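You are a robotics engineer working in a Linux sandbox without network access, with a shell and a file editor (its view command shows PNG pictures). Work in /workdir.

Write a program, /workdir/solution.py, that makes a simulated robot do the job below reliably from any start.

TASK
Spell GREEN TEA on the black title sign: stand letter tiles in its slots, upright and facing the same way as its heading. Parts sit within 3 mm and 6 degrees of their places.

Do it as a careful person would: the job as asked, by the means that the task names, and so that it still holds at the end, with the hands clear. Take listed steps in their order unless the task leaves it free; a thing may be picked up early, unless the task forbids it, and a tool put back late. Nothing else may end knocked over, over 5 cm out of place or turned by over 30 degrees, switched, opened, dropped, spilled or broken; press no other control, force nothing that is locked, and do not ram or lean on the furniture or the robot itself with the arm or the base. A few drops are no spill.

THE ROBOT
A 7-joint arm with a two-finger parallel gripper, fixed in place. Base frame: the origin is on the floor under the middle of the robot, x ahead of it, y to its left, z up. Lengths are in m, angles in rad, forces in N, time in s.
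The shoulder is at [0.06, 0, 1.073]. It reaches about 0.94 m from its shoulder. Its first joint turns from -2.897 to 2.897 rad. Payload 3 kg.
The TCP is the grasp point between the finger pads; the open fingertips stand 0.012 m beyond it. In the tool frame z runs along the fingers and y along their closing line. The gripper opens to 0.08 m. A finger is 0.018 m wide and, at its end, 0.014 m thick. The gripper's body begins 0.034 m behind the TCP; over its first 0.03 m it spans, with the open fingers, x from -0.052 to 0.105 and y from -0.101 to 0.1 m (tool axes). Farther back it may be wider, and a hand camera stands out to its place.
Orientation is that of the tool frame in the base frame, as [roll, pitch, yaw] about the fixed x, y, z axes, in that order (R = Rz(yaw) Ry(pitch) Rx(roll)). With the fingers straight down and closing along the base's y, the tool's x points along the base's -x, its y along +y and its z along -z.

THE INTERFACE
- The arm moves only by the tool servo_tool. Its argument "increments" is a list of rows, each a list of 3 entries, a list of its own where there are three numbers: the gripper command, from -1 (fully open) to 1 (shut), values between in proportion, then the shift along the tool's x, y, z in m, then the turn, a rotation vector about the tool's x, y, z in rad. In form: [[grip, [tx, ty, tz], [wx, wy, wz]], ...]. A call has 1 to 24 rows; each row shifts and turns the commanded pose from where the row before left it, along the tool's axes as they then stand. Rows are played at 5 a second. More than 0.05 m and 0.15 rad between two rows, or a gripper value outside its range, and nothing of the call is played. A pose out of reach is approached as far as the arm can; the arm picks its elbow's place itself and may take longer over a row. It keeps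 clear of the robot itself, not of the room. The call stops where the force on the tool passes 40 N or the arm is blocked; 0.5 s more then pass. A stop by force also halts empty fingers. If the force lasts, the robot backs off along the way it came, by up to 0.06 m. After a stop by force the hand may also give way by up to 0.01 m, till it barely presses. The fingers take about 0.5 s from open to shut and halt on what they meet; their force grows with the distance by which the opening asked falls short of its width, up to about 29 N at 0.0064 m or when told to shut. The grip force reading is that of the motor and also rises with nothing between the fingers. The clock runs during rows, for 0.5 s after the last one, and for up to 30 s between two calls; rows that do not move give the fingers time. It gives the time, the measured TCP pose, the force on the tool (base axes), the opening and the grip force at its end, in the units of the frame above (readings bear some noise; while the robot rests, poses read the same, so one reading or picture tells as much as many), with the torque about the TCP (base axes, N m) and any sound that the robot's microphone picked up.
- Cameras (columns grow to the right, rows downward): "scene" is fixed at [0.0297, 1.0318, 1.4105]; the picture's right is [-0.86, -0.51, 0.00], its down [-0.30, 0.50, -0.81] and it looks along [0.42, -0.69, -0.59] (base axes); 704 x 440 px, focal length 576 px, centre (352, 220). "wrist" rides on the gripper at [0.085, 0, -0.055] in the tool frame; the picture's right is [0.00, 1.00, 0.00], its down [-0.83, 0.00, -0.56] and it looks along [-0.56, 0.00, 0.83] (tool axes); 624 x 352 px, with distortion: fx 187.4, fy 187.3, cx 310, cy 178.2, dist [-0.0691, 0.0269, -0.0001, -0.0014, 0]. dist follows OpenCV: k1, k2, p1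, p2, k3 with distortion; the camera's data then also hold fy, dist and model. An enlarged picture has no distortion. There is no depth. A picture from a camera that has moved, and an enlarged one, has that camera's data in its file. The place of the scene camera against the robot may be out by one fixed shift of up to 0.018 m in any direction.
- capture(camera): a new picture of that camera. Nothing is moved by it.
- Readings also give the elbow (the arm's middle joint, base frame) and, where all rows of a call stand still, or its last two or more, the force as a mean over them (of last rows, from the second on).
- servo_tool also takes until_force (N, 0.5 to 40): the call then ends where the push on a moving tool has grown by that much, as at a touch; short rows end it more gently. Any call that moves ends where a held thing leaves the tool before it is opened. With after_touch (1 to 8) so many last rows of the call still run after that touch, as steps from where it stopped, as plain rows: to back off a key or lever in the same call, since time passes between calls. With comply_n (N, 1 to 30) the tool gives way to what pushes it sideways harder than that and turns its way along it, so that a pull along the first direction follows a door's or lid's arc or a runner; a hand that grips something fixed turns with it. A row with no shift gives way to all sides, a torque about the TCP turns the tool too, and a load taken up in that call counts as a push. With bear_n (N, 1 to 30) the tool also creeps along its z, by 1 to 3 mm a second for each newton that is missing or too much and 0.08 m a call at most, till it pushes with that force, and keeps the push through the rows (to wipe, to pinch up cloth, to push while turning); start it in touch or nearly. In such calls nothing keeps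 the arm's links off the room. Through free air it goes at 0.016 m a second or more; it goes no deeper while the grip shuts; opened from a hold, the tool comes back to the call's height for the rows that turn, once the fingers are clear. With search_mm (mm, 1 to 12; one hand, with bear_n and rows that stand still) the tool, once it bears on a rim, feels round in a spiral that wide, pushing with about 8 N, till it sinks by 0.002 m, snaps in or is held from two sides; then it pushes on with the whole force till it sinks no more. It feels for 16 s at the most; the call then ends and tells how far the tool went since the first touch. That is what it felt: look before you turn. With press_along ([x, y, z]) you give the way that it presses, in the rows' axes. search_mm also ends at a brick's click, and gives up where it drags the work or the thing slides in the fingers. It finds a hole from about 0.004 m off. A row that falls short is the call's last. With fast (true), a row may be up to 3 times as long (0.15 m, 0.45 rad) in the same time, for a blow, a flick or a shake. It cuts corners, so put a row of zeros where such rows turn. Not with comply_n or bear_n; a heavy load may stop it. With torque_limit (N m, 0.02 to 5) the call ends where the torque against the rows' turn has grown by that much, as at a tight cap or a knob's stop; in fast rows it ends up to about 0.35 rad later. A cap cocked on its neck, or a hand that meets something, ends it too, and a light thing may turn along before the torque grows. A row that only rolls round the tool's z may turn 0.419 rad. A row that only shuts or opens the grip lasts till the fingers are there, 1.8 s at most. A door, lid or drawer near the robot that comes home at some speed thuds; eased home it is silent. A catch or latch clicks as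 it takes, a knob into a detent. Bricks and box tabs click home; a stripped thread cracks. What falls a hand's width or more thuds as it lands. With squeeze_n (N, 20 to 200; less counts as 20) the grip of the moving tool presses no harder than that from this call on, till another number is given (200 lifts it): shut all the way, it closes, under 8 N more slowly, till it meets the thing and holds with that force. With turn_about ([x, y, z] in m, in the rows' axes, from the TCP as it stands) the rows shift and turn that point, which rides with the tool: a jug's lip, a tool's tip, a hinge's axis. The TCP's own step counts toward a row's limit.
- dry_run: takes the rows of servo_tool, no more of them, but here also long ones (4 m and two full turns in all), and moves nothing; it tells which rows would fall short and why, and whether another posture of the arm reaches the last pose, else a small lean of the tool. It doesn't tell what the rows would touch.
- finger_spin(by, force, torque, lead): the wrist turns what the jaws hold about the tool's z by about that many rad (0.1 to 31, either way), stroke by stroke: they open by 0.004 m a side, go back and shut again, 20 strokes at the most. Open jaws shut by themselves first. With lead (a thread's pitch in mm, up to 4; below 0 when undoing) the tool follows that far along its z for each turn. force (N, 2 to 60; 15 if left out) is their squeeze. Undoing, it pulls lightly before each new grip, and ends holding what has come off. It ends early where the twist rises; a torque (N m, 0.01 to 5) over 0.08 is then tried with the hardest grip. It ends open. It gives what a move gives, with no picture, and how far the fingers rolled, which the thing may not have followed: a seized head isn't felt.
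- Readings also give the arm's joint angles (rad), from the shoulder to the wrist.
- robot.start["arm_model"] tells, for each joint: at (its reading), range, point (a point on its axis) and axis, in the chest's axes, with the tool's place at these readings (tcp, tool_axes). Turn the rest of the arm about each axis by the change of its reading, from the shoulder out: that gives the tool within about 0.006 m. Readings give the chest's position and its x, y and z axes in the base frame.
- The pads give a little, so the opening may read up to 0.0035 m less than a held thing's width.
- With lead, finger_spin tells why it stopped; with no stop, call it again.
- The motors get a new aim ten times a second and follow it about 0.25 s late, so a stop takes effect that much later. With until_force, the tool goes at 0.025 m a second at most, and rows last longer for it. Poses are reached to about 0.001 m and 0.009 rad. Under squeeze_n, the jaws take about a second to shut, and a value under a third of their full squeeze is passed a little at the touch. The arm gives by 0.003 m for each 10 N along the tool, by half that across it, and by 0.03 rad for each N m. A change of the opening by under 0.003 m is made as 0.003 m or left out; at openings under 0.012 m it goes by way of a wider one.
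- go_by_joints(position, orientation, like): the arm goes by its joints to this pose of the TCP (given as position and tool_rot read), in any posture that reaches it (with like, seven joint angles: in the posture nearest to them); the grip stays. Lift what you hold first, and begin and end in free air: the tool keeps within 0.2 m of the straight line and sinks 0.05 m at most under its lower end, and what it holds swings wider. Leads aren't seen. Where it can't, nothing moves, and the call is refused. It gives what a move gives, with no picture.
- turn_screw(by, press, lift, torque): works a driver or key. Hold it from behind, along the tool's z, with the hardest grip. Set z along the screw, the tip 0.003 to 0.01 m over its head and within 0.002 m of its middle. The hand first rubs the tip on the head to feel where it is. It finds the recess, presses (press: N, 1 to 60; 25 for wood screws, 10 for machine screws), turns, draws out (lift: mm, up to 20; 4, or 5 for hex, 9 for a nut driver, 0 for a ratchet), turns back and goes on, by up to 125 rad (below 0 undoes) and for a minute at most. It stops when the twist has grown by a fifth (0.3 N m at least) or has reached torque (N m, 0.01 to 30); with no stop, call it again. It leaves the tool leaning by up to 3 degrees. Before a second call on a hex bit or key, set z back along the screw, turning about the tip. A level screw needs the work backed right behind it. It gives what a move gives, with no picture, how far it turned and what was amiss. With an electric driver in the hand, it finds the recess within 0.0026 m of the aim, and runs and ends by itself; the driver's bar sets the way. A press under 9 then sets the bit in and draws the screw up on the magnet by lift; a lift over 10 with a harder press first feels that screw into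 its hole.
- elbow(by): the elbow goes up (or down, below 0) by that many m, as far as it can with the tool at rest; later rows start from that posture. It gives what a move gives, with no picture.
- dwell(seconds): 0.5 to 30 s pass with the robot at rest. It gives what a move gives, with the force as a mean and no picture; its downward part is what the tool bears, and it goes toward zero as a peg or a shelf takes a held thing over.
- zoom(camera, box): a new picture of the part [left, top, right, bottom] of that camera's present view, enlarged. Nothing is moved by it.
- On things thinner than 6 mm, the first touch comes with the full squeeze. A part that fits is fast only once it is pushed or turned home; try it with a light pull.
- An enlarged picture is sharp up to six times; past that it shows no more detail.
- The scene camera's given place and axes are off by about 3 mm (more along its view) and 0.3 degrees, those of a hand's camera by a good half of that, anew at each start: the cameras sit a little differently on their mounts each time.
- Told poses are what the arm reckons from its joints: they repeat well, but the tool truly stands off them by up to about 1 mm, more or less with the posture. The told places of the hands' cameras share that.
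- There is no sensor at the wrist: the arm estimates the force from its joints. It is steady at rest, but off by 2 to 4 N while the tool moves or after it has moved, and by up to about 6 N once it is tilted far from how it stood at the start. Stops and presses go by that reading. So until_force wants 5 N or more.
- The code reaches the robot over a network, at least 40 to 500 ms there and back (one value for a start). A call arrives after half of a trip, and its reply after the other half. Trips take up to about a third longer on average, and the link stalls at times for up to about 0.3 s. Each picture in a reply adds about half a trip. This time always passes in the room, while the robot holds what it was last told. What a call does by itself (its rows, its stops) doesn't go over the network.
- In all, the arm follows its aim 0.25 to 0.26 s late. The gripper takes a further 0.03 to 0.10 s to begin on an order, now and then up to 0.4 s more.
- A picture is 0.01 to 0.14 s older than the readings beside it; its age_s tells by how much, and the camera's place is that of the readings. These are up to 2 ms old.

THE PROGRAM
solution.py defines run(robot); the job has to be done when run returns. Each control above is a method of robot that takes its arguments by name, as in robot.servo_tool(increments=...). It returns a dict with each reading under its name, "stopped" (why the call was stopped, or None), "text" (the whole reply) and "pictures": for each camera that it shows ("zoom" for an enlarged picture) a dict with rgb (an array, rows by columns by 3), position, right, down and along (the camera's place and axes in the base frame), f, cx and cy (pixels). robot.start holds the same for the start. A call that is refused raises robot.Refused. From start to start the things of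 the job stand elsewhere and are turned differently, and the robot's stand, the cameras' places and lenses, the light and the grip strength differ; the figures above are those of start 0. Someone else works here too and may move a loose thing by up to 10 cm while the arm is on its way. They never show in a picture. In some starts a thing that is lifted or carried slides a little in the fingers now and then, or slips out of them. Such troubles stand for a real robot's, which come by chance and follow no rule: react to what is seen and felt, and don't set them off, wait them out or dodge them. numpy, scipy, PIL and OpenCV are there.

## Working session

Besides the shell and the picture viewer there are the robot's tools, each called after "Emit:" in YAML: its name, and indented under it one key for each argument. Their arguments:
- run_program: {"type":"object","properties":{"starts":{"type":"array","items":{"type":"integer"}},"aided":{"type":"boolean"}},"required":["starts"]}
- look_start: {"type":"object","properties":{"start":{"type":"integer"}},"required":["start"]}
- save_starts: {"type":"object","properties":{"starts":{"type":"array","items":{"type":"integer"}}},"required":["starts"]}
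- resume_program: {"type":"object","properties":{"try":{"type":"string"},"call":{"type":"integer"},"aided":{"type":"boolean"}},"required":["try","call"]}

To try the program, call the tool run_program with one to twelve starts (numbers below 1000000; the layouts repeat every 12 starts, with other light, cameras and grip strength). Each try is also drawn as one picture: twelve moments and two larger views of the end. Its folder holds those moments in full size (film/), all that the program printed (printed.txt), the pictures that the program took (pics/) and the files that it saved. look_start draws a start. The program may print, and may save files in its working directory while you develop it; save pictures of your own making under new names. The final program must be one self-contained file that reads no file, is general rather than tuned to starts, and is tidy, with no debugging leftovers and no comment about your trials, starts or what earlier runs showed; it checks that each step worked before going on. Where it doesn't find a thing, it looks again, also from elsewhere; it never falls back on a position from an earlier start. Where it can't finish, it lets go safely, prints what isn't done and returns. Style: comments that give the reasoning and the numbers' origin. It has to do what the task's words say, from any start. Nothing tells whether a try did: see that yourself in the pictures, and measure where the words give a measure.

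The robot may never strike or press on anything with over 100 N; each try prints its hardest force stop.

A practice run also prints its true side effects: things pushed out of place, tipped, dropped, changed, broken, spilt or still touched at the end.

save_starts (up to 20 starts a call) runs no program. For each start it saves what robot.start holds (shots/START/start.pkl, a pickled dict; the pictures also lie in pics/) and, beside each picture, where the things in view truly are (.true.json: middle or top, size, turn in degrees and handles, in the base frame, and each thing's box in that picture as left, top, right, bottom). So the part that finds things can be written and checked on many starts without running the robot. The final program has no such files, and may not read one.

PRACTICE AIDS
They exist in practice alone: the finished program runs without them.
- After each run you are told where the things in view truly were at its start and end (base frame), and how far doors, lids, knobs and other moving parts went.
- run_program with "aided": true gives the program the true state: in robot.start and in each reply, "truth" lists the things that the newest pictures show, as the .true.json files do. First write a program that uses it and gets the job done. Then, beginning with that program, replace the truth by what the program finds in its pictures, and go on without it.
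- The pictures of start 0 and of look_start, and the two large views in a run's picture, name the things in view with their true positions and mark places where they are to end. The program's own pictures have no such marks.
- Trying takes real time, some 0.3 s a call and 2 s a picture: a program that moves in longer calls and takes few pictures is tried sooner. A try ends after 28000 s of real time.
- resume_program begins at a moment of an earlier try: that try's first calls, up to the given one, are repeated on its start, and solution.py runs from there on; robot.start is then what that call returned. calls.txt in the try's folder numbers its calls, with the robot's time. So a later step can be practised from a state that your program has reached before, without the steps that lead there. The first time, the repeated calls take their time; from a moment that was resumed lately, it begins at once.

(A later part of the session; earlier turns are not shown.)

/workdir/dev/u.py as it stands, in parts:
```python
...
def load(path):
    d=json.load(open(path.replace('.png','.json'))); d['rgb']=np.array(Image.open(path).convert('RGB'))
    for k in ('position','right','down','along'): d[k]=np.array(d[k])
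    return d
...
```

View /workdir/dev/m.png

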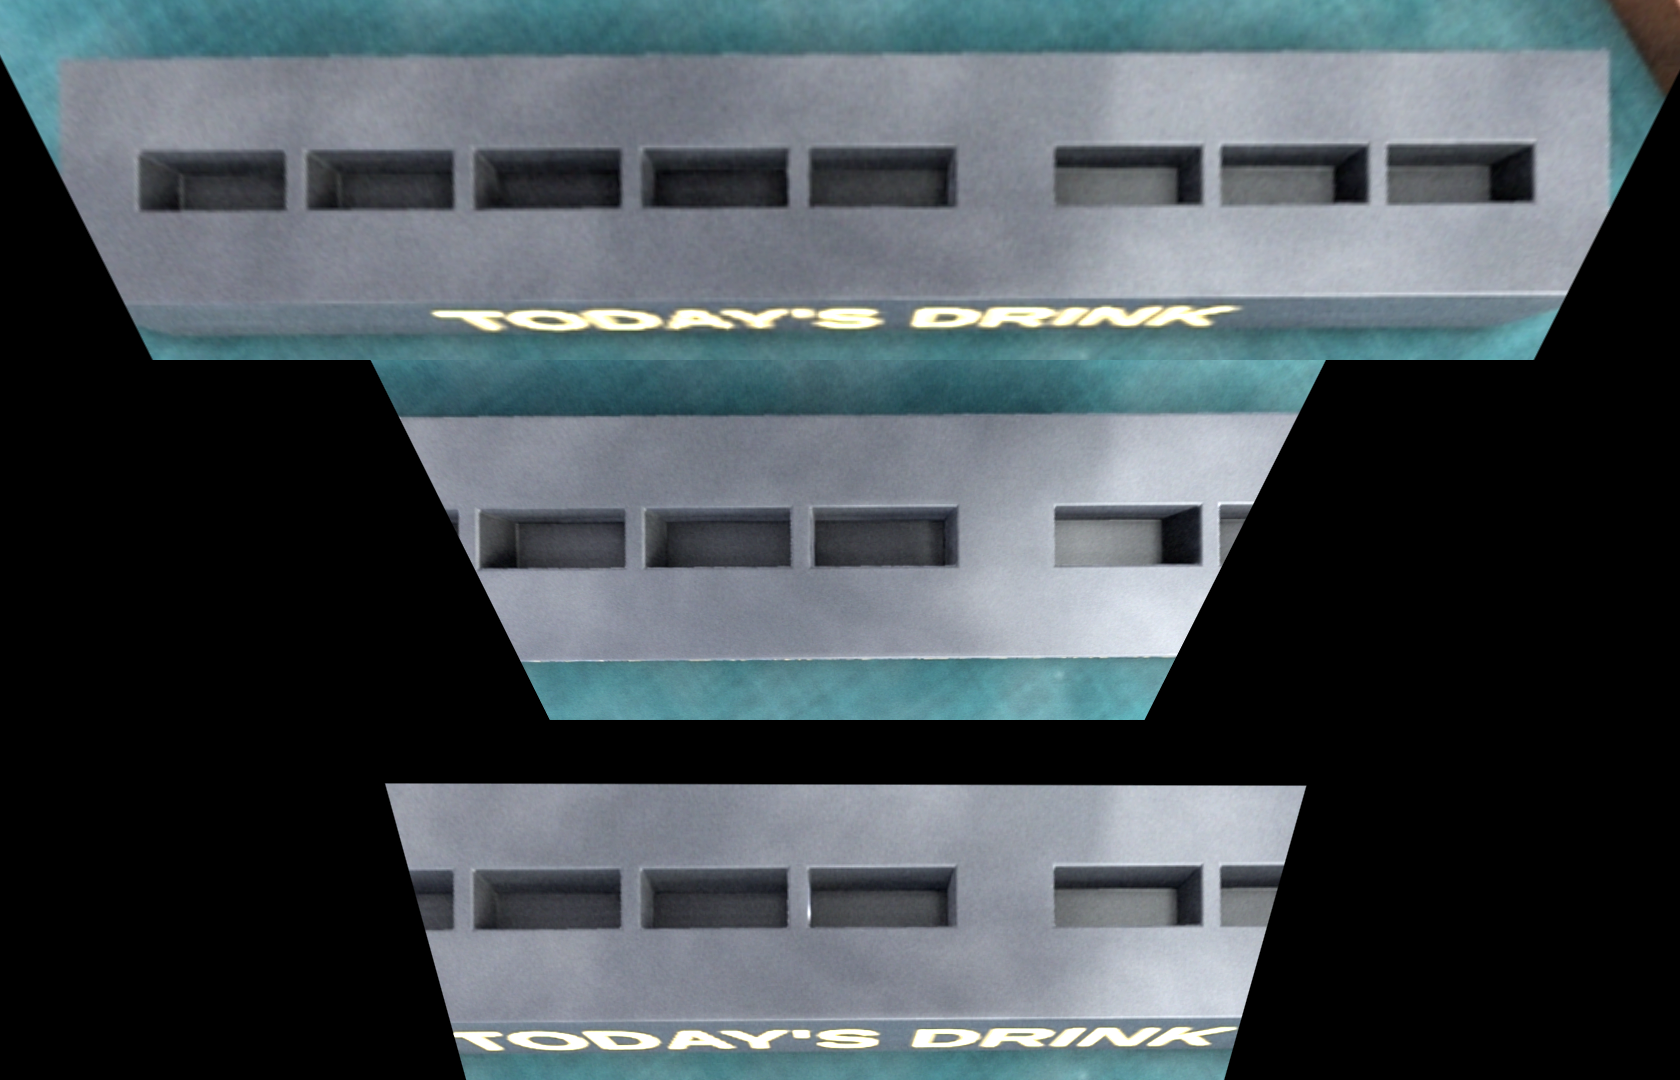

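View /workdir/dev/m2.png

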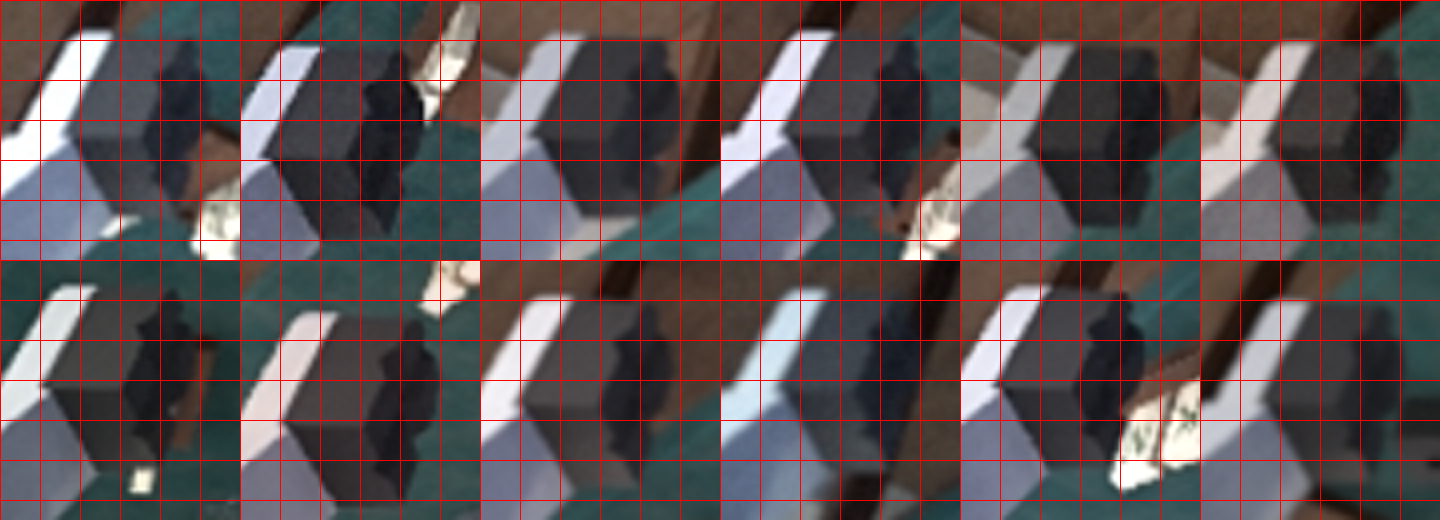

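```bash
cd /workdir; python3 - <<'EOF'
import json,numpy as np
for s in range(12):
    t=json.load(open(f'shots/{s}/pics/000_scene.true.json'))['things']
    sg=t[0]; y=np.radians(sg['yaw']); ex=np.array([np.cos(y),np.sin(y)])
    r=[np.linalg.norm(np.array(sg['centre'][:2])+u*ex-[0.06,0]) for u in (-.157,-.115,-.073,-.031,.011,.073,.115,.157)]
    print(s,np.round(r,3),[(x['name'][7],round(float(np.hypot(x['centre'][0]-.06,x['centre'][1])),3)) for x in t if x['name'].startswith('letter') and np.hypot(x['centre'][0]-.06,x['centre'][1])>0.775])
EOF
cat > dev/base.py <<'EOF'
import numpy as np, pickle, time
from scipy.spatial.transform import Rotation as Rot
SH=np.array([0.06,0,1.073]); UP=np.array([0,0,1.])
def rot(v): return Rot.from_rotvec(v).as_matrix()
def rv(R): return Rot.from_matrix(R).as_rotvec()
def down(yaw):
    x=np.array([np.cos(yaw),np.sin(yaw),0.]); z=np.array([0,0,-1.])
    return np.column_stack([x,np.cross(z,x),z])
def split(p,R):
    ax=np.cross(-UP,R[:,2]); s=np.linalg.norm(ax); tilt=ax/max(s,1e-9)*np.arctan2(s,-R[2,2])
    x=rot(-tilt)@R[:,0]; az=np.arctan2(p[1],p[0]-SH[0])
    w=(az-np.arctan2(x[1],x[0])+np.pi+3.927)%(2*np.pi)-3.927
    return tilt,az-w+np.pi,w
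class Arm:
    def __init__(s,robot):
        s.r=robot; s.g=-1; s.log=[]; s.take(robot.start); s.sync()
    def sync(s): s.cp,s.cR=s.p.copy(),s.R.copy()
    def take(s,rep):
        s.last=rep; s.log.append(rep)
        s.p=np.array(rep['position']); s.R=Rot.from_euler('xyz',rep['tool_rot']).as_matrix()
        return rep
    def rows(s,p,R,step=0.04,turn=0.12):
        p=np.array(p,float); t0,y0,_=split(s.cp,s.cR); t1,y1,_=split(p,R)
        n=max(1,int(np.ceil(max(np.linalg.norm(p-s.cp)/step,(abs(y1-y0)+np.linalg.norm(t1-t0))/turn))))
        out=[]; pa,Ra=s.cp,s.cR
        for t in np.arange(1,n+1)/n:
            pb=s.cp+t*(p-s.cp); Rb=rot(t0+t*(t1-t0))@down(y0+t*(y1-y0))
            out.append([s.g,(Ra.T@(pb-pa)).tolist(),rv(Ra.T@Rb).tolist()]); pa,Ra=pb,Rb
        return out
    def move(s,p,R=None,step=0.04,rest=2,turn=0.12,**kw):
        R=s.cR if R is None else R
        rows=s.rows(p,R,step,turn)+[[s.g,[0,0,0],[0,0,0]]]*rest
        for i in range(0,len(rows),24):
            rep=s.take(s.r.servo_tool(increments=rows[i:i+24],**kw))
            if rep['stopped']: break
        s.cp,s.cR=np.array(p,float),R
        print('move',np.round(p,4),'err',np.round(1000*(s.p-p),1),np.round(1000*rv(s.R@R.T),1),rep['stopped'],rep['force'],rep['wrist_torque'],rep['grip_width'],np.round(rep['joint angles'],2),rep['clock'])
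        if rep['stopped']: s.sync()
        return rep
    def grip(s,w,**kw):
        s.g=float(1-2*w/0.08)
        rep=s.take(s.r.servo_tool(increments=[[s.g,[0,0,0],[0,0,0]]],**kw))
        print('grip',w,rep['grip_width'],rep['gripper_force'],rep['force'],rep['position'],rep['clock'])
        return rep
    def zoom(s,box,cam='wrist',tag=''):
        rep=s.r.zoom(camera=cam,box=list(box)); rep['tag']=tag; rep['arm']=(s.p,s.R); s.log.append(rep); return rep
EOF
cat dev/base.py > solution.py; cat >> solution.py <<'EOF'

def run(robot):
    a=Arm(robot)
    T=robot.start['truth']
    sign=[t for t in T if t['name']=='title sign'][0]
    c=np.array(sign['centre']); yaw=np.radians(sign['yaw'])
    ex=np.array([np.cos(yaw),np.sin(yaw),0]); ey=np.array([-ex[1],ex[0],0])
    tile=[t for t in T if t['name']=='letter m tile'][0]
    tc=np.array(tile['centre']); ty=np.radians(tile['yaw'])
    R=down(ty)
    a.grip(0.036)
    a.move(tc+[0,0,0.12],R,rest=0)
    for i in range(3): a.move(a.cp,rest=1)
    for i in range(4): a.move(a.cp+[0.0003,0,0],rest=1)
    for i in range(4): a.move(a.cp-[0.0003,0,0],rest=1)
    a.zoom([200,60,420,260],tag='tile')
    a.move(tc+[0,0,0.018],R,step=0.015)
    a.grip(0.0)
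    a.move(tc+[0,0,0.12],R,step=0.02)
    R=down(yaw)
    s=c-ex*0.031
    a.move(s+[0,0,0.12]+0.035*ey,R)
    a.zoom([230,160,390,310],tag='held')
    a.zoom([180,40,440,260],tag='slot')
    a.move(s+[0,0,0.12]-0.035*ey,R)
    a.zoom([180,40,440,260],tag='slot')
    z0=np.array([0,0,0.018+0.047])
    for d in [(0,0),(0,1),(0,-1),(0,2),(0,-2),(1,0),(-1,0),(2,0),(-2,0),(3,0),(-3,0)]:
        q=s+z0+(d[0]*ex+d[1]*ey)*0.001
        print('--',d)
        a.move(q+[0,0,0.005],R)
        if d==(0,0): a.zoom([230,160,390,310],tag='hover')
        r=a.move(q-[0,0,0.02],R,step=0.003,until_force=6,rest=0)
        if d==(0,0): print(r['text'])
        a.move(a.cp,rest=1)
        a.move(np.r_[a.cp[:2],q[2]+0.005],R,step=0.008)
        r=a.zoom([230,160,390,310],tag='after'); print([ (t['centre'],t['yaw']) for t in r['truth'] if t['name'] in('title sign','letter m tile')])
    # stand on the table
    a.move(a.cp+[0,0,0.05]); q=s-ey*0.085
    a.move(np.r_[q[:2],0.87]); a.move(np.r_[q[:2],0.84],step=0.003,until_force=6,rest=0)
    a.grip(0.036); a.move(np.r_[q[:2],0.96]); a.grip(0.08)
    # slide the sign
    g=c+ex*0.1
    a.move(np.r_[g[:2],0.92],R); a.move(np.r_[g[:2],0.824],step=0.015); a.grip(0)
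    a.move(a.cp+0.03*ey,step=0.005,until_force=15)
    a.move(a.cp,rot([0,0,0.2])@R,turn=0.03,until_force=15)
    a.move(np.r_[g[:2],0.824],R,step=0.005,turn=0.03,until_force=15)
    a.move(a.cp+0.03*ex,step=0.005,until_force=15)
    a.grip(0.08); a.move(a.cp+[0,0,0.12])
    pickle.dump(a.log,open('log.pkl','wb'))
EOF
```

```text
0 [0.844 0.816 0.789 0.764 0.74  0.708 0.688 0.671] [('g', 0.806)]
1 [0.631 0.649 0.669 0.691 0.715 0.753 0.78  0.809] []
2 [0.936 0.896 0.857 0.818 0.78  0.724 0.686 0.649] [('g', 0.851), ('r', 0.787), ('n', 0.786), ('e', 0.812)]
3 [0.61  0.644 0.68  0.716 0.753 0.808 0.846 0.884] [('g', 0.783), ('s', 0.789)]
4 [0.86  0.835 0.811 0.788 0.767 0.739 0.723 0.708] []
5 [0.482 0.524 0.566 0.608 0.65  0.712 0.754 0.796] []
6 [0.64  0.638 0.639 0.643 0.65  0.664 0.677 0.692] []
7 [0.835 0.797 0.759 0.722 0.685 0.632 0.597 0.563] []
8 [0.878 0.843 0.809 0.775 0.742 0.695 0.665 0.636] [('g', 0.849), ('n', 0.793), ('e', 0.822)]
9 [0.596 0.638 0.68  0.722 0.763 0.825 0.867 0.909] [('r', 0.795), ('e', 0.788)]
10 [0.832 0.79  0.748 0.707 0.665 0.604 0.562 0.521] [('g', 0.851)]
11 [0.827 0.797 0.768 0.74  0.714 0.678 0.656 0.635] [('g', 0.788)]
```

Emit:
run_program:
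  starts: [6]
  aided: true

```text
start 6: the program ran to its end; ended at 118 s after 93 calls; force stops 0; side effects: none; picture: runs/005_start6/film.png
truly, at the start (base frame, m): title sign middle [0.509, 0.467, 0.818], turned -34.0 degrees; letter g tile middle [0.738, 0.193, 0.836], turned -21.0 degrees; letter r tile middle [0.257, 0.673, 0.836], turned -35.0 degrees; letter e tile middle [0.214, 0.61, 0.836], turned -35.0 degrees; letter e tile middle [0.296, 0.646, 0.836], turned -35.0 degrees; letter n tile middle [0.711, 0.122, 0.836], turned -21.0 degrees; letter t tile middle [0.134, 0.62, 0.829], turned 147.0 degrees; letter e tile middle [0.65, 0.227, 0.836], turned -21.0 degrees; letter a tile middle [0.623, 0.156, 0.836], turned -21.0 degrees; letter m tile middle [0.253, 0.583, 0.836], turned -35.0 degrees; oak letter rack middle [0.236, 0.641, 0.808], turned -35.0 degrees; letter s tile middle [0.219, 0.699, 0.836], turned -35.0 degrees; bottle cap middle [0.284, 0.798, 0.916], turned -35.0 degrees; bitters bottle middle [0.284, 0.798, 0.865], turned -35.0 degrees
truly, at the end (base frame, m): title sign middle [0.531, 0.452, 0.818], turned -34.0 degrees; letter g tile middle [0.738, 0.193, 0.836], turned -21.0 degrees; letter e tile middle [0.214, 0.61, 0.836], turned -35.0 degrees; letter e tile middle [0.296, 0.646, 0.836], turned -35.0 degrees; letter n tile middle [0.711, 0.122, 0.836], turned -21.0 degrees; letter t tile middle [0.134, 0.62, 0.829], turned 147.0 degrees; letter e tile middle [0.65, 0.227, 0.836], turned -21.0 degrees; letter a tile middle [0.623, 0.156, 0.836], turned -21.0 degrees; letter m tile middle [0.436, 0.414, 0.829], turned -34.0 degrees; letter l tile middle [0.694, 0.21, 0.836], turned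 -21.0 degrees; walnut letter rack middle [0.681, 0.175, 0.808], turned -21.0 degrees; highball glass middle [0.757, 0.616, 0.887], turned -45.0 degrees; letter k tile middle [0.667, 0.139, 0.836], turned -21.0 degrees; small shaker cap middle [0.876, 0.503, 0.934], turned -67.0 degrees; shaker strainer top middle [0.876, 0.503, 0.911], turned -67.0 degrees; orange cocktail shaker middle [0.876, 0.503, 0.85], turned -67.0 degrees
2  0.04  1.85 -0.02  0.78 -1.67] 87.5
move [0.481  0.4865 0.888 ] err [-0.3 -0.4  0. ] [-0.2  2.5  7.4] None [-1.0, -0.2, -0.6] [-0.03, 0.02, 0.16] 0.0139 [ 0.82  0.51  0.04  1.85 -0.03  0.78 -1.68] 88.8
[([0.509, 0.466, 0.818], -34.0), ([0.48, 0.486, 0.87], -34.0)]
move [0.481  0.4865 0.938 ] err [-0.4 -0.5 -0.1] [0.8 1.9 7.4] None [-0.8, 0.8, -0.5] [-0.13, -0.05, -0.06] 0.0139 [ 0.81  0.43  0.05  1.83 -0.03  0.88 -1.68] 90.2
move [0.4358 0.4139 0.87  ] err [ 0.2 -0.7 -0.7] [-0.2  2.5  7.4] None [0.4, -0.7, 0.0] [-0.02, -0.02, 0.04] 0.0139 [ 0.77  0.34  0.06  2.19 -0.03  0.61 -1.7 ] 91.8
move [0.4358 0.4139 0.84  ] err [0.3 0.  7. ] [-1.5 -1.4  5.4] stopped in row 11: the force on the tool changed by as much as was asked; the commanded pose now lies on the row's line, as far along as the tool got [-0.9, -0.1, 1.4] [-0.05, -0.02, 0.0] 0.0139 [ 0.77  0.39  0.06  2.19 -0.04  0.56 -1.69] 94.6
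grip 0.036 0.036 0.0 [-0.9, 0.0, 0.8] [0.4361, 0.4139, 0.8469] 95.6
move [0.4358 0.4139 0.96  ] err [-0.6 -1.1  0.4] [1.1 1.7 0. ] None [0.7, -1.2, -0.7] [0.13, 0.07, -0.02] 0.036 [ 0.74  0.17  0.09  2.16 -0.02  0.81 -1.7 ] 97.2
grip 0.08 0.0799 0.0 [0.7, -1.1, -0.6] [0.4352, 0.4128, 0.9603] 98.3
move [0.5919 0.4111 0.92  ] err [-0.7 -1.2  0.2] [ 3.  -2.  -3.6] None [-0.5, -0.4, 0.6] [0.05, -0.06, -0.06] 0.0799 [ 0.64  0.53  0.02  1.72 -0.01  0.89 -1.88] 100.3
move [0.5919 0.4111 0.824 ] err [-0.2 -0.6  0.7] [ 3.  -2.  -1.6] None [-1.6, -0.9, 1.6] [0.07, -0.19, -0.01] 0.0799 [ 0.63  0.7   0.03  1.72 -0.02  0.72 -1.87] 102.7
grip 0 0.062 31.5 [-3.3, -3.7, 2.8] [0.5916, 0.41, 0.8245] 104.2
move [0.6087 0.436  0.824 ] err [-0.4 -1.6 -1.9] [ 1.6  1.3 12.4] None [-1.9, -3.9, 1.3] [0.13, -0.21, 0.37] 0.0624 [ 0.64  0.78  0.04  1.57 -0.03  0.79 -1.87] 106.3
move [0.6087 0.436  0.824 ] err [ 0.  -1.  -0.5] [ -3.6  -1.8 -14.6] None [0.3, -0.3, -2.9] [0.27, -0.08, -0.43] 0.0627 [ 0.64  0.78  0.04  1.57 -0.05  0.8  -2.04] 109.4
move [0.5919 0.4111 0.824 ] err [-0.5 -1.6 -0.3] [2.2 2.2 8.4] None [-2.0, -1.5, -4.3] [0.16, -0.06, 0.42] 0.062 [ 0.64  0.7   0.02  1.72 -0.01  0.73 -1.89] 111.8
move [0.6168 0.3943 0.824 ] err [ 0.  -1.1  1.5] [ 1.5  1.4 -3.6] None [-2.5, 0.2, 0.4] [0.33, -0.13, 0.13] 0.062 [ 0.6   0.72  0.02  1.66 -0.01  0.76 -1.92] 114.2
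grip 0.08 0.0799 0.0 [-0.6, -0.3, -0.2] [0.6168, 0.3932, 0.8243] 115.9
move [0.6168 0.3943 0.944 ] err [-0.2 -1.5  0.2] [ 1.5  1.4 -3.6] None [-1.2, 0.2, -0.3] [-0.12, -0.12, 0.1] 0.0799 [ 0.58  0.53  0.04  1.65 -0.02  0.96 -1.92] 117.5
```

```bash
cd /workdir; sed 's/stopped in row \([0-9]*\): the force on the tool changed by as much as was asked; the commanded pose now lies on the row.s line, as far along as the tool got/STOP\1/' runs/005_start6/printed.txt | cut -c1-150 | head -90
```

```text
grip 0.036 0.0363 0.0 [0.0, 0.1, 0.0] [0.2172, 0.4701, 1.126] 1.0
move [0.253 0.583 0.956] err [-0.1  0.2  0.6] [ 2.9 -2.1  6.9] None [-0.8, -0.2, 1.4] [-0.05, -0.17, -0.08] 0.0363 [ 1.17  0.32  0.08  1.95 -0.04  0.8
move [0.253 0.583 0.956] err [ 0.  -0.1  0.3] [ 2.9 -2.1  1.9] None [-0.8, -0.8, 1.3] [-0.02, -0.11, -0.07] 0.0363 [ 1.17  0.32  0.08  1.95 -0.04  0.8
move [0.253 0.583 0.956] err [ 0.  -0.1  0.3] [ 2.9 -2.1  1.9] None [-0.8, -0.7, 1.2] [-0.02, -0.12, -0.07] 0.0363 [ 1.17  0.32  0.08  1.95 -0.04  0.8
move [0.253 0.583 0.956] err [ 0.  -0.1  0.3] [ 2.9 -2.1  1.9] None [-0.7, -0.7, 1.2] [-0.02, -0.11, -0.08] 0.0363 [ 1.17  0.32  0.08  1.95 -0.04  0.8
move [0.2533 0.583  0.956 ] err [-0.3 -0.1  0.3] [ 2.9 -2.1  1.9] None [-0.8, -0.8, 1.2] [0.0, -0.12, -0.07] 0.0363 [ 1.17  0.32  0.08  1.95 -0.04  0.
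move [0.2536 0.583  0.956 ] err [-0.6 -0.1  0.3] [ 2.9 -2.1  1.9] None [-0.7, -0.8, 1.2] [-0.01, -0.11, -0.07] 0.0363 [ 1.17  0.32  0.08  1.95 -0.04  
move [0.2539 0.583  0.956 ] err [-0.9 -0.1  0.3] [ 2.9 -2.1  1.9] None [-0.8, -0.8, 1.3] [0.0, -0.11, -0.07] 0.0363 [ 1.17  0.32  0.08  1.95 -0.04  0.
move [0.2542 0.583  0.956 ] err [-0.4 -0.8  0.3] [ 2.9 -2.1  1.9] None [-1.0, -0.4, 1.2] [-0.03, -0.11, -0.09] 0.0363 [ 1.17  0.32  0.08  1.95 -0.04  
move [0.2539 0.583  0.956 ] err [-0.1 -0.8  0.3] [ 2.9 -2.1  1.9] None [-0.9, -0.5, 1.2] [-0.02, -0.11, -0.11] 0.0363 [ 1.17  0.32  0.08  1.95 -0.04  
move [0.2536 0.583  0.956 ] err [-0.5  0.   0.3] [ 2.9 -2.1  1.9] None [-0.7, -0.5, 1.4] [0.0, -0.1, -0.09] 0.0363 [ 1.17  0.32  0.08  1.95 -0.04  0.8
move [0.2533 0.583  0.956 ] err [-0.1  0.   0.3] [ 2.9 -2.1  1.9] None [-0.6, -0.5, 1.3] [0.0, -0.08, -0.1] 0.0363 [ 1.17  0.32  0.08  1.95 -0.04  0.8
move [0.253 0.583 0.956] err [0.2 0.  0.3] [ 2.9 -2.1  1.9] None [-0.6, -0.6, 1.3] [0.0, -0.08, -0.09] 0.0363 [ 1.17  0.32  0.08  1.95 -0.04  0.87 -1.
move [0.253 0.583 0.854] err [-0.5 -0.4  0.4] [ 1.3 -0.9 -0.1] None [-1.0, -1.6, 0.1] [0.17, -0.1, 0.09] 0.0363 [ 1.2   0.5   0.06  1.98 -0.04  0.67 -
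grip 0.0 0.0139 31.6 [-1.0, -1.8, 0.1] [0.2525, 0.5826, 0.8545] 20.1
move [0.253 0.583 0.956] err [-0.2 -0.5  0.9] [ 1.3 -0.9 -0.1] None [-1.5, -1.6, 0.5] [0.02, -0.2, -0.06] 0.0139 [ 1.17  0.32  0.09  1.95 -0.04  0.87 
move [0.5029 0.5134 0.938 ] err [-0.1 -0.3  0.4] [ 0.5 -0.3  2.4] None [-1.9, -0.7, 0.1] [-0.01, -0.13, -0.11] 0.0139 [ 0.87  0.53 -0.02  1.67  0.01  
move [0.4637 0.4553 0.938 ] err [-0.5 -0.7  0.2] [ 0.5 -0.3  2.4] None [-2.0, 0.0, 0.5] [0.02, -0.31, -0.02] 0.0139 [ 0.86  0.33 -0.01  1.98  0.    0.
-- (0, 0)
move [0.4833 0.4843 0.888 ] err [-0.4 -0.3 -0.1] [ 0.5 -0.3  2.4] None [-2.0, 0.1, 0.6] [0.02, -0.25, -0.03] 0.0139 [ 0.88  0.51 -0.04  1.85  0.02  0.
move [0.4833 0.4843 0.863 ] err [0.3 0.1 6.4] [ 0.5 -0.3  2.4] STOP9 [-2.7, 0.2, 1.2] [0.02, -0.27, -0.05] 0.0139 [ 0.88  0.54 -0.03  1.85  0.02  0.75
clock: 30.3
position: [0.4836, 0.4844, 0.8694]
tool_rot: [-3.141, 0.0, -0.591]
force: [-2.7, 0.2, 1.2]
wrist_torque: [0.02, -0.27, -0.05]
grip_width: 0.0139
gripper_force: 31.0
joint angles: [0.878, 0.541, -0.028, 1.852, 0.021, 0.749, -1.71]
elbow: [0.211, 0.1782, 1.301]
joints allow a turn about the tool's z of: [4.363, -2.443]
chest position: [-0.0001, -0.0, 1.073]
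chest axes: [[1.0, 0.0, 0.0], [0.0, 1.0, 0.0], [0.0, 0.0, 1.0]]
STOP9
move [0.4836 0.4844 0.8694] err [-0.3 -0.3  0. ] [ 2.5 -1.7 -3. ] None [-1.3, 1.9, 0.2] [-0.04, -0.32, -0.11] 0.0139 [ 0.88  0.54 -0.03  1.86  0.02  0
move [0.4836 0.4844 0.888 ] err [-0.3 -0.3  0.4] [ 0.5 -0.3  2.4] None [-1.9, -0.8, -0.1] [0.06, -0.18, -0.03] 0.0139 [ 0.87  0.51 -0.02  1.85  0.02  
[([0.509, 0.467, 0.818], -34.0), ([0.483, 0.484, 0.87], -34.0)]
-- (0, 1)
move [0.4839 0.4852 0.888 ] err [-0.6 -1.1  0.3] [ 0.5 -0.3  2.4] None [-1.9, -0.7, -0.1] [0.05, -0.2, -0.04] 0.0139 [ 0.87  0.51 -0.02  1.85  0.02  0
move [0.4839 0.4852 0.863 ] err [ 0.2 -0.6  6.4] [ 0.5 -0.3  2.4] STOP9 [-1.7, -0.1, 1.9] [-0.05, -0.1, -0.07] 0.0139 [ 0.87  0.54 -0.02  1.85  0.02  
move [0.4841 0.4846 0.8694] err [-0.1  0.   0. ] [0. 0. 0.] None [-1.6, -0.3, 1.6] [-0.03, -0.11, -0.05] 0.0139 [ 0.87  0.54 -0.02  1.85  0.02  0.75 -
move [0.4841 0.4846 0.888 ] err [-0.8 -0.2  0. ] [-1.3  0.9 -7.6] None [-1.6, -0.9, -0.7] [0.16, -0.11, -0.1] 0.0139 [ 0.87  0.51 -0.02  1.85  0.01  0
[([0.509, 0.467, 0.818], -34.0), ([0.483, 0.485, 0.87], -34.0)]
-- (0, -1)
move [0.4827 0.4835 0.888 ] err [-0.3 -0.1 -0.3] [-0.5  0.3 -7.6] None [-1.7, -0.5, -0.4] [0.16, -0.1, -0.04] 0.0139 [ 0.87  0.51 -0.02  1.86  0.01  0
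move [0.4827 0.4835 0.863 ] err [0.2 0.7 6.3] [-0.5  0.3 -7.6] STOP9 [-0.8, 0.3, 1.6] [0.16, -0.17, -0.04] 0.0139 [ 0.86  0.54 -0.01  1.85  0.01  0.75
move [0.4829 0.4842 0.8693] err [-0.1 -0.1  0. ] [ 3.5 -2.4  1. ] None [0.8, 2.2, 0.5] [0.16, -0.26, -0.02] 0.0139 [ 0.86  0.54 -0.01  1.86  0.01  0.7
move [0.4829 0.4842 0.888 ] err [-0.7 -0.5 -0.3] [ 3.  -2.   1.4] None [-1.6, -1.1, 0.3] [0.03, -0.23, -0.06] 0.0139 [ 0.86  0.5  -0.01  1.86  0.    0
[([0.509, 0.467, 0.818], -34.0), ([0.482, 0.484, 0.869], -34.0)]
-- (0, 2)
move [0.4844 0.486  0.888 ] err [-1.  -0.8 -0.1] [ 3.  -2.   1.4] None [-1.8, -1.6, 0.1] [0.03, -0.28, 0.02] 0.0139 [ 0.86  0.51 -0.    1.85  0.    0.
move [0.4844 0.486  0.863 ] err [-1.2 -1.  19.2] [ 1.3 -0.9  1.4] STOP5 [-1.5, -1.8, 0.8] [0.06, -0.21, 0.01] 0.0139 [ 0.86  0.52 -0.    1.85  0.    0
move [0.4832 0.485  0.8822] err [0. 0. 0.] [0. 0. 0.] None [-1.4, -1.5, 0.3] [0.05, -0.2, 0.01] 0.0139 [ 0.86  0.52 -0.    1.85  0.    0.77 -1.7 ] 49.
move [0.4832 0.485  0.888 ] err [0.  0.  0.3] [-4.6  3.1  1.4] None [-1.6, -1.5, -1.0] [0.1, -0.21, -0.12] 0.0139 [ 0.86  0.51 -0.    1.84  0.    0.79
[([0.509, 0.467, 0.818], -34.0), ([0.483, 0.485, 0.87], -34.0)]
-- (0, -2)
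move [0.4822 0.4827 0.888 ] err [0.5 0.3 0.2] [-3.   2.   1.4] None [-1.6, -1.6, -0.9] [0.2, -0.17, -0.13] 0.0139 [ 0.85  0.51 -0.    1.85  0.    0.79
move [0.4822 0.4827 0.863 ] err [0.8 1.2 6.2] [0.6 2.  0.4] STOP9 [-1.5, -1.4, 0.6] [0.14, -0.22, 0.06] 0.0139 [ 0.85  0.54  0.    1.85  0.    0.75 -1
move [0.483  0.4839 0.8692] err [-0.2 -0.2  0. ] [ 2.4 -4.  -0. ] None [0.5, 0.6, -0.4] [0.31, -0.25, 0.0] 0.0139 [ 0.85  0.54  0.    1.86  0.    0.74
move [0.483  0.4839 0.888 ] err [-0.4 -0.7  0.2] [1.1 0.5 1.4] None [-2.0, -2.0, -0.1] [0.23, -0.28, -0.11] 0.0139 [ 0.85  0.5   0.01  1.86 -0.    0.7
[([0.509, 0.466, 0.818], -34.0), ([0.482, 0.483, 0.87], -34.0)]
-- (1, 0)
move [0.4841 0.4838 0.888 ] err [-0.8 -1.3  0.1] [1.1 0.5 1.4] None [-1.9, -2.2, 0.0] [0.17, -0.27, -0.06] 0.0139 [ 0.84  0.5   0.01  1.86 -0.    0.78
move [0.4841 0.4838 0.863 ] err [-0.6 -0.4  6.2] [1.1 0.5 1.4] STOP9 [-1.9, -1.2, 2.4] [0.15, -0.12, -0.03] 0.0139 [ 0.84  0.54  0.01  1.86 -0.01  0.7
move [0.4835 0.4834 0.8692] err [0.1 0.  0. ] [0. 0. 0.] None [-1.8, -1.2, 1.8] [0.15, -0.14, -0.03] 0.0139 [ 0.84  0.54  0.01  1.86 -0.01  0.75 -1.7 
move [0.4835 0.4834 0.888 ] err [ 0.  -0.5 -0.1] [1.1 0.5 1.4] None [-1.0, -0.9, 0.2] [0.04, 0.0, 0.06] 0.0139 [ 0.84  0.51  0.01  1.85 -0.01  0.78 -1
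[([0.509, 0.466, 0.818], -34.0), ([0.483, 0.483, 0.87], -34.0)]
-- (-1, 0)
move [0.4825 0.4849 0.888 ] err [ 0.2 -1.  -0.2] [1.1 0.5 1.4] None [-1.0, -0.8, 0.5] [-0.03, 0.0, 0.14] 0.0139 [ 0.84  0.51  0.02  1.85 -0.01  0.78 -
move [0.4825 0.4849 0.863 ] err [ 0.6 -0.9  6.3] [1.1 0.5 1.4] STOP9 [-0.8, -0.3, 0.4] [-0.09, -0.12, -0.08] 0.0139 [ 0.83  0.54  0.02  1.85 -0.01  0.
move [0.4831 0.484  0.8693] err [0. 0. 0.] [0. 0. 0.] None [-0.7, -0.3, 0.2] [-0.1, -0.11, -0.1] 0.0139 [ 0.83  0.54  0.02  1.85 -0.01  0.75 -1.69] 67
move [0.4831 0.484  0.888 ] err [-0.1  0.  -0.4] [1.1 0.5 1.4] None [-0.9, 0.2, -1.3] [-0.02, -0.13, -0.07] 0.0139 [ 0.83  0.51  0.02  1.85 -0.01  0.7
[([0.509, 0.466, 0.818], -34.0), ([0.483, 0.484, 0.869], -34.0)]
-- (2, 0)
move [0.485  0.4832 0.888 ] err [-0.3  0.5 -0.8] [-3.  -1.6 -5.6] None [-1.3, 0.0, -0.8] [-0.03, -0.23, 0.06] 0.0139 [ 0.83  0.51  0.02  1.85 -0.02  0
move [0.485  0.4832 0.863 ] err [-0.5  0.7 18.9] [-3.  -1.6 -5.6] STOP5 [-0.6, 0.0, 0.3] [-0.07, -0.01, -0.01] 0.0139 [ 0.83  0.52  0.02  1.85 -0.02  
move [0.4845 0.4839 0.8819] err [0. 0. 0.] [0. 0. 0.] None [-0.4, 0.1, -0.2] [-0.05, -0.02, -0.02] 0.0139 [ 0.83  0.52  0.02  1.85 -0.02  0.78 -1.68] 
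move [0.4845 0.4839 0.888 ] err [-0.3  0.1 -0.5] [-3.  -1.6  3.4] None [-1.0, 0.5, -0.2] [-0.14, -0.1, -0.11] 0.0139 [ 0.83  0.51  0.02  1.85 -0.02  0
[([0.509, 0.466, 0.818], -34.0), ([0.484, 0.484, 0.869], -34.0)]
-- (-2, 0)
move [0.4816 0.4855 0.888 ] err [-0.  -0.4  0.4] [-3.  -1.6  3.4] None [-0.9, 0.6, -0.3] [-0.11, -0.09, -0.03] 0.0139 [ 0.83  0.51  0.03  1.85 -0.02  
move [0.4816 0.4855 0.863 ] err [ 0.1 -0.1 20.2] [-3.  -1.6  3.4] STOP4 [-0.6, 0.1, 0.7] [-0.06, -0.03, -0.08] 0.0139 [ 0.83  0.52  0.03  1.85 -0.03  
move [0.4817 0.4854 0.8832] err [0. 0. 0.] [0. 0. 0.] None [-0.6, 0.1, 0.1] [-0.07, -0.04, -0.07] 0.0139 [ 0.83  0.52  0.03  1.85 -0.03  0.78 -1.68] 7
move [0.4817 0.4854 0.888 ] err [ 0.  -0.2  0.2] [ 0.6  2.  -3.6] None [-1.1, 0.0, -0.7] [0.08, -0.16, -0.06] 0.0139 [ 0.83  0.51  0.03  1.85 -0.02  0
[([0.509, 0.466, 0.818], -34.0), ([0.481, 0.486, 0.87], -34.0)]
-- (3, 0)
move [0.4858 0.4827 0.888 ] err [-0.3 -0.5 -0.2] [-0.2  2.5 -1.6] None [-1.2, 0.0, 0.1] [0.05, -0.18, 0.05] 0.0139 [ 0.82  0.51  0.03  1.85 -0.02  0.7
move [0.4858 0.4827 0.863 ] err [-0.1 -0.4 20.3] [-0.2  2.5 -3.6] STOP5 [-0.8, -0.3, 1.4] [-0.07, -0.19, -0.01] 0.0139 [ 0.82  0.52  0.03  1.85 -0.02 
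move [0.4857 0.4823 0.8833] err [0.  0.1 0. ] [ 0.8 -0.6  2. ] None [-0.8, -0.2, 1.2] [-0.08, -0.18, 0.01] 0.0139 [ 0.82  0.52  0.03  1.85 -0.02  0.78
move [0.4857 0.4823 0.888 ] err [-0.1 -0.1 -0.5] [-0.2  2.5 -1.6] None [-1.1, -0.5, 0.4] [0.1, -0.04, -0.05] 0.0139 [ 0.82  0.51  0.03  1.85 -0.02  0.
```

```bash
cd /workdir; cat dev/base.py > solution.py; cat >> solution.py <<'EOF'

def run(robot):
    import builtins
    a=Arm(robot)
    a.move(np.r_[a.cp[:2],max(a.cp[2],1.1)],rest=0)
    for az in np.radians([-8,9,26,43,60,77,94]):
        p=np.array([0.06+0.57*np.cos(az),0.57*np.sin(az),1.12])
        a.move(p,down(az+np.pi),rest=1)
        a.zoom([110,0,510,225],tag='survey')
    pickle.dump(a.log,open('log.pkl','wb'))
EOF
```

```text
(no output)
```

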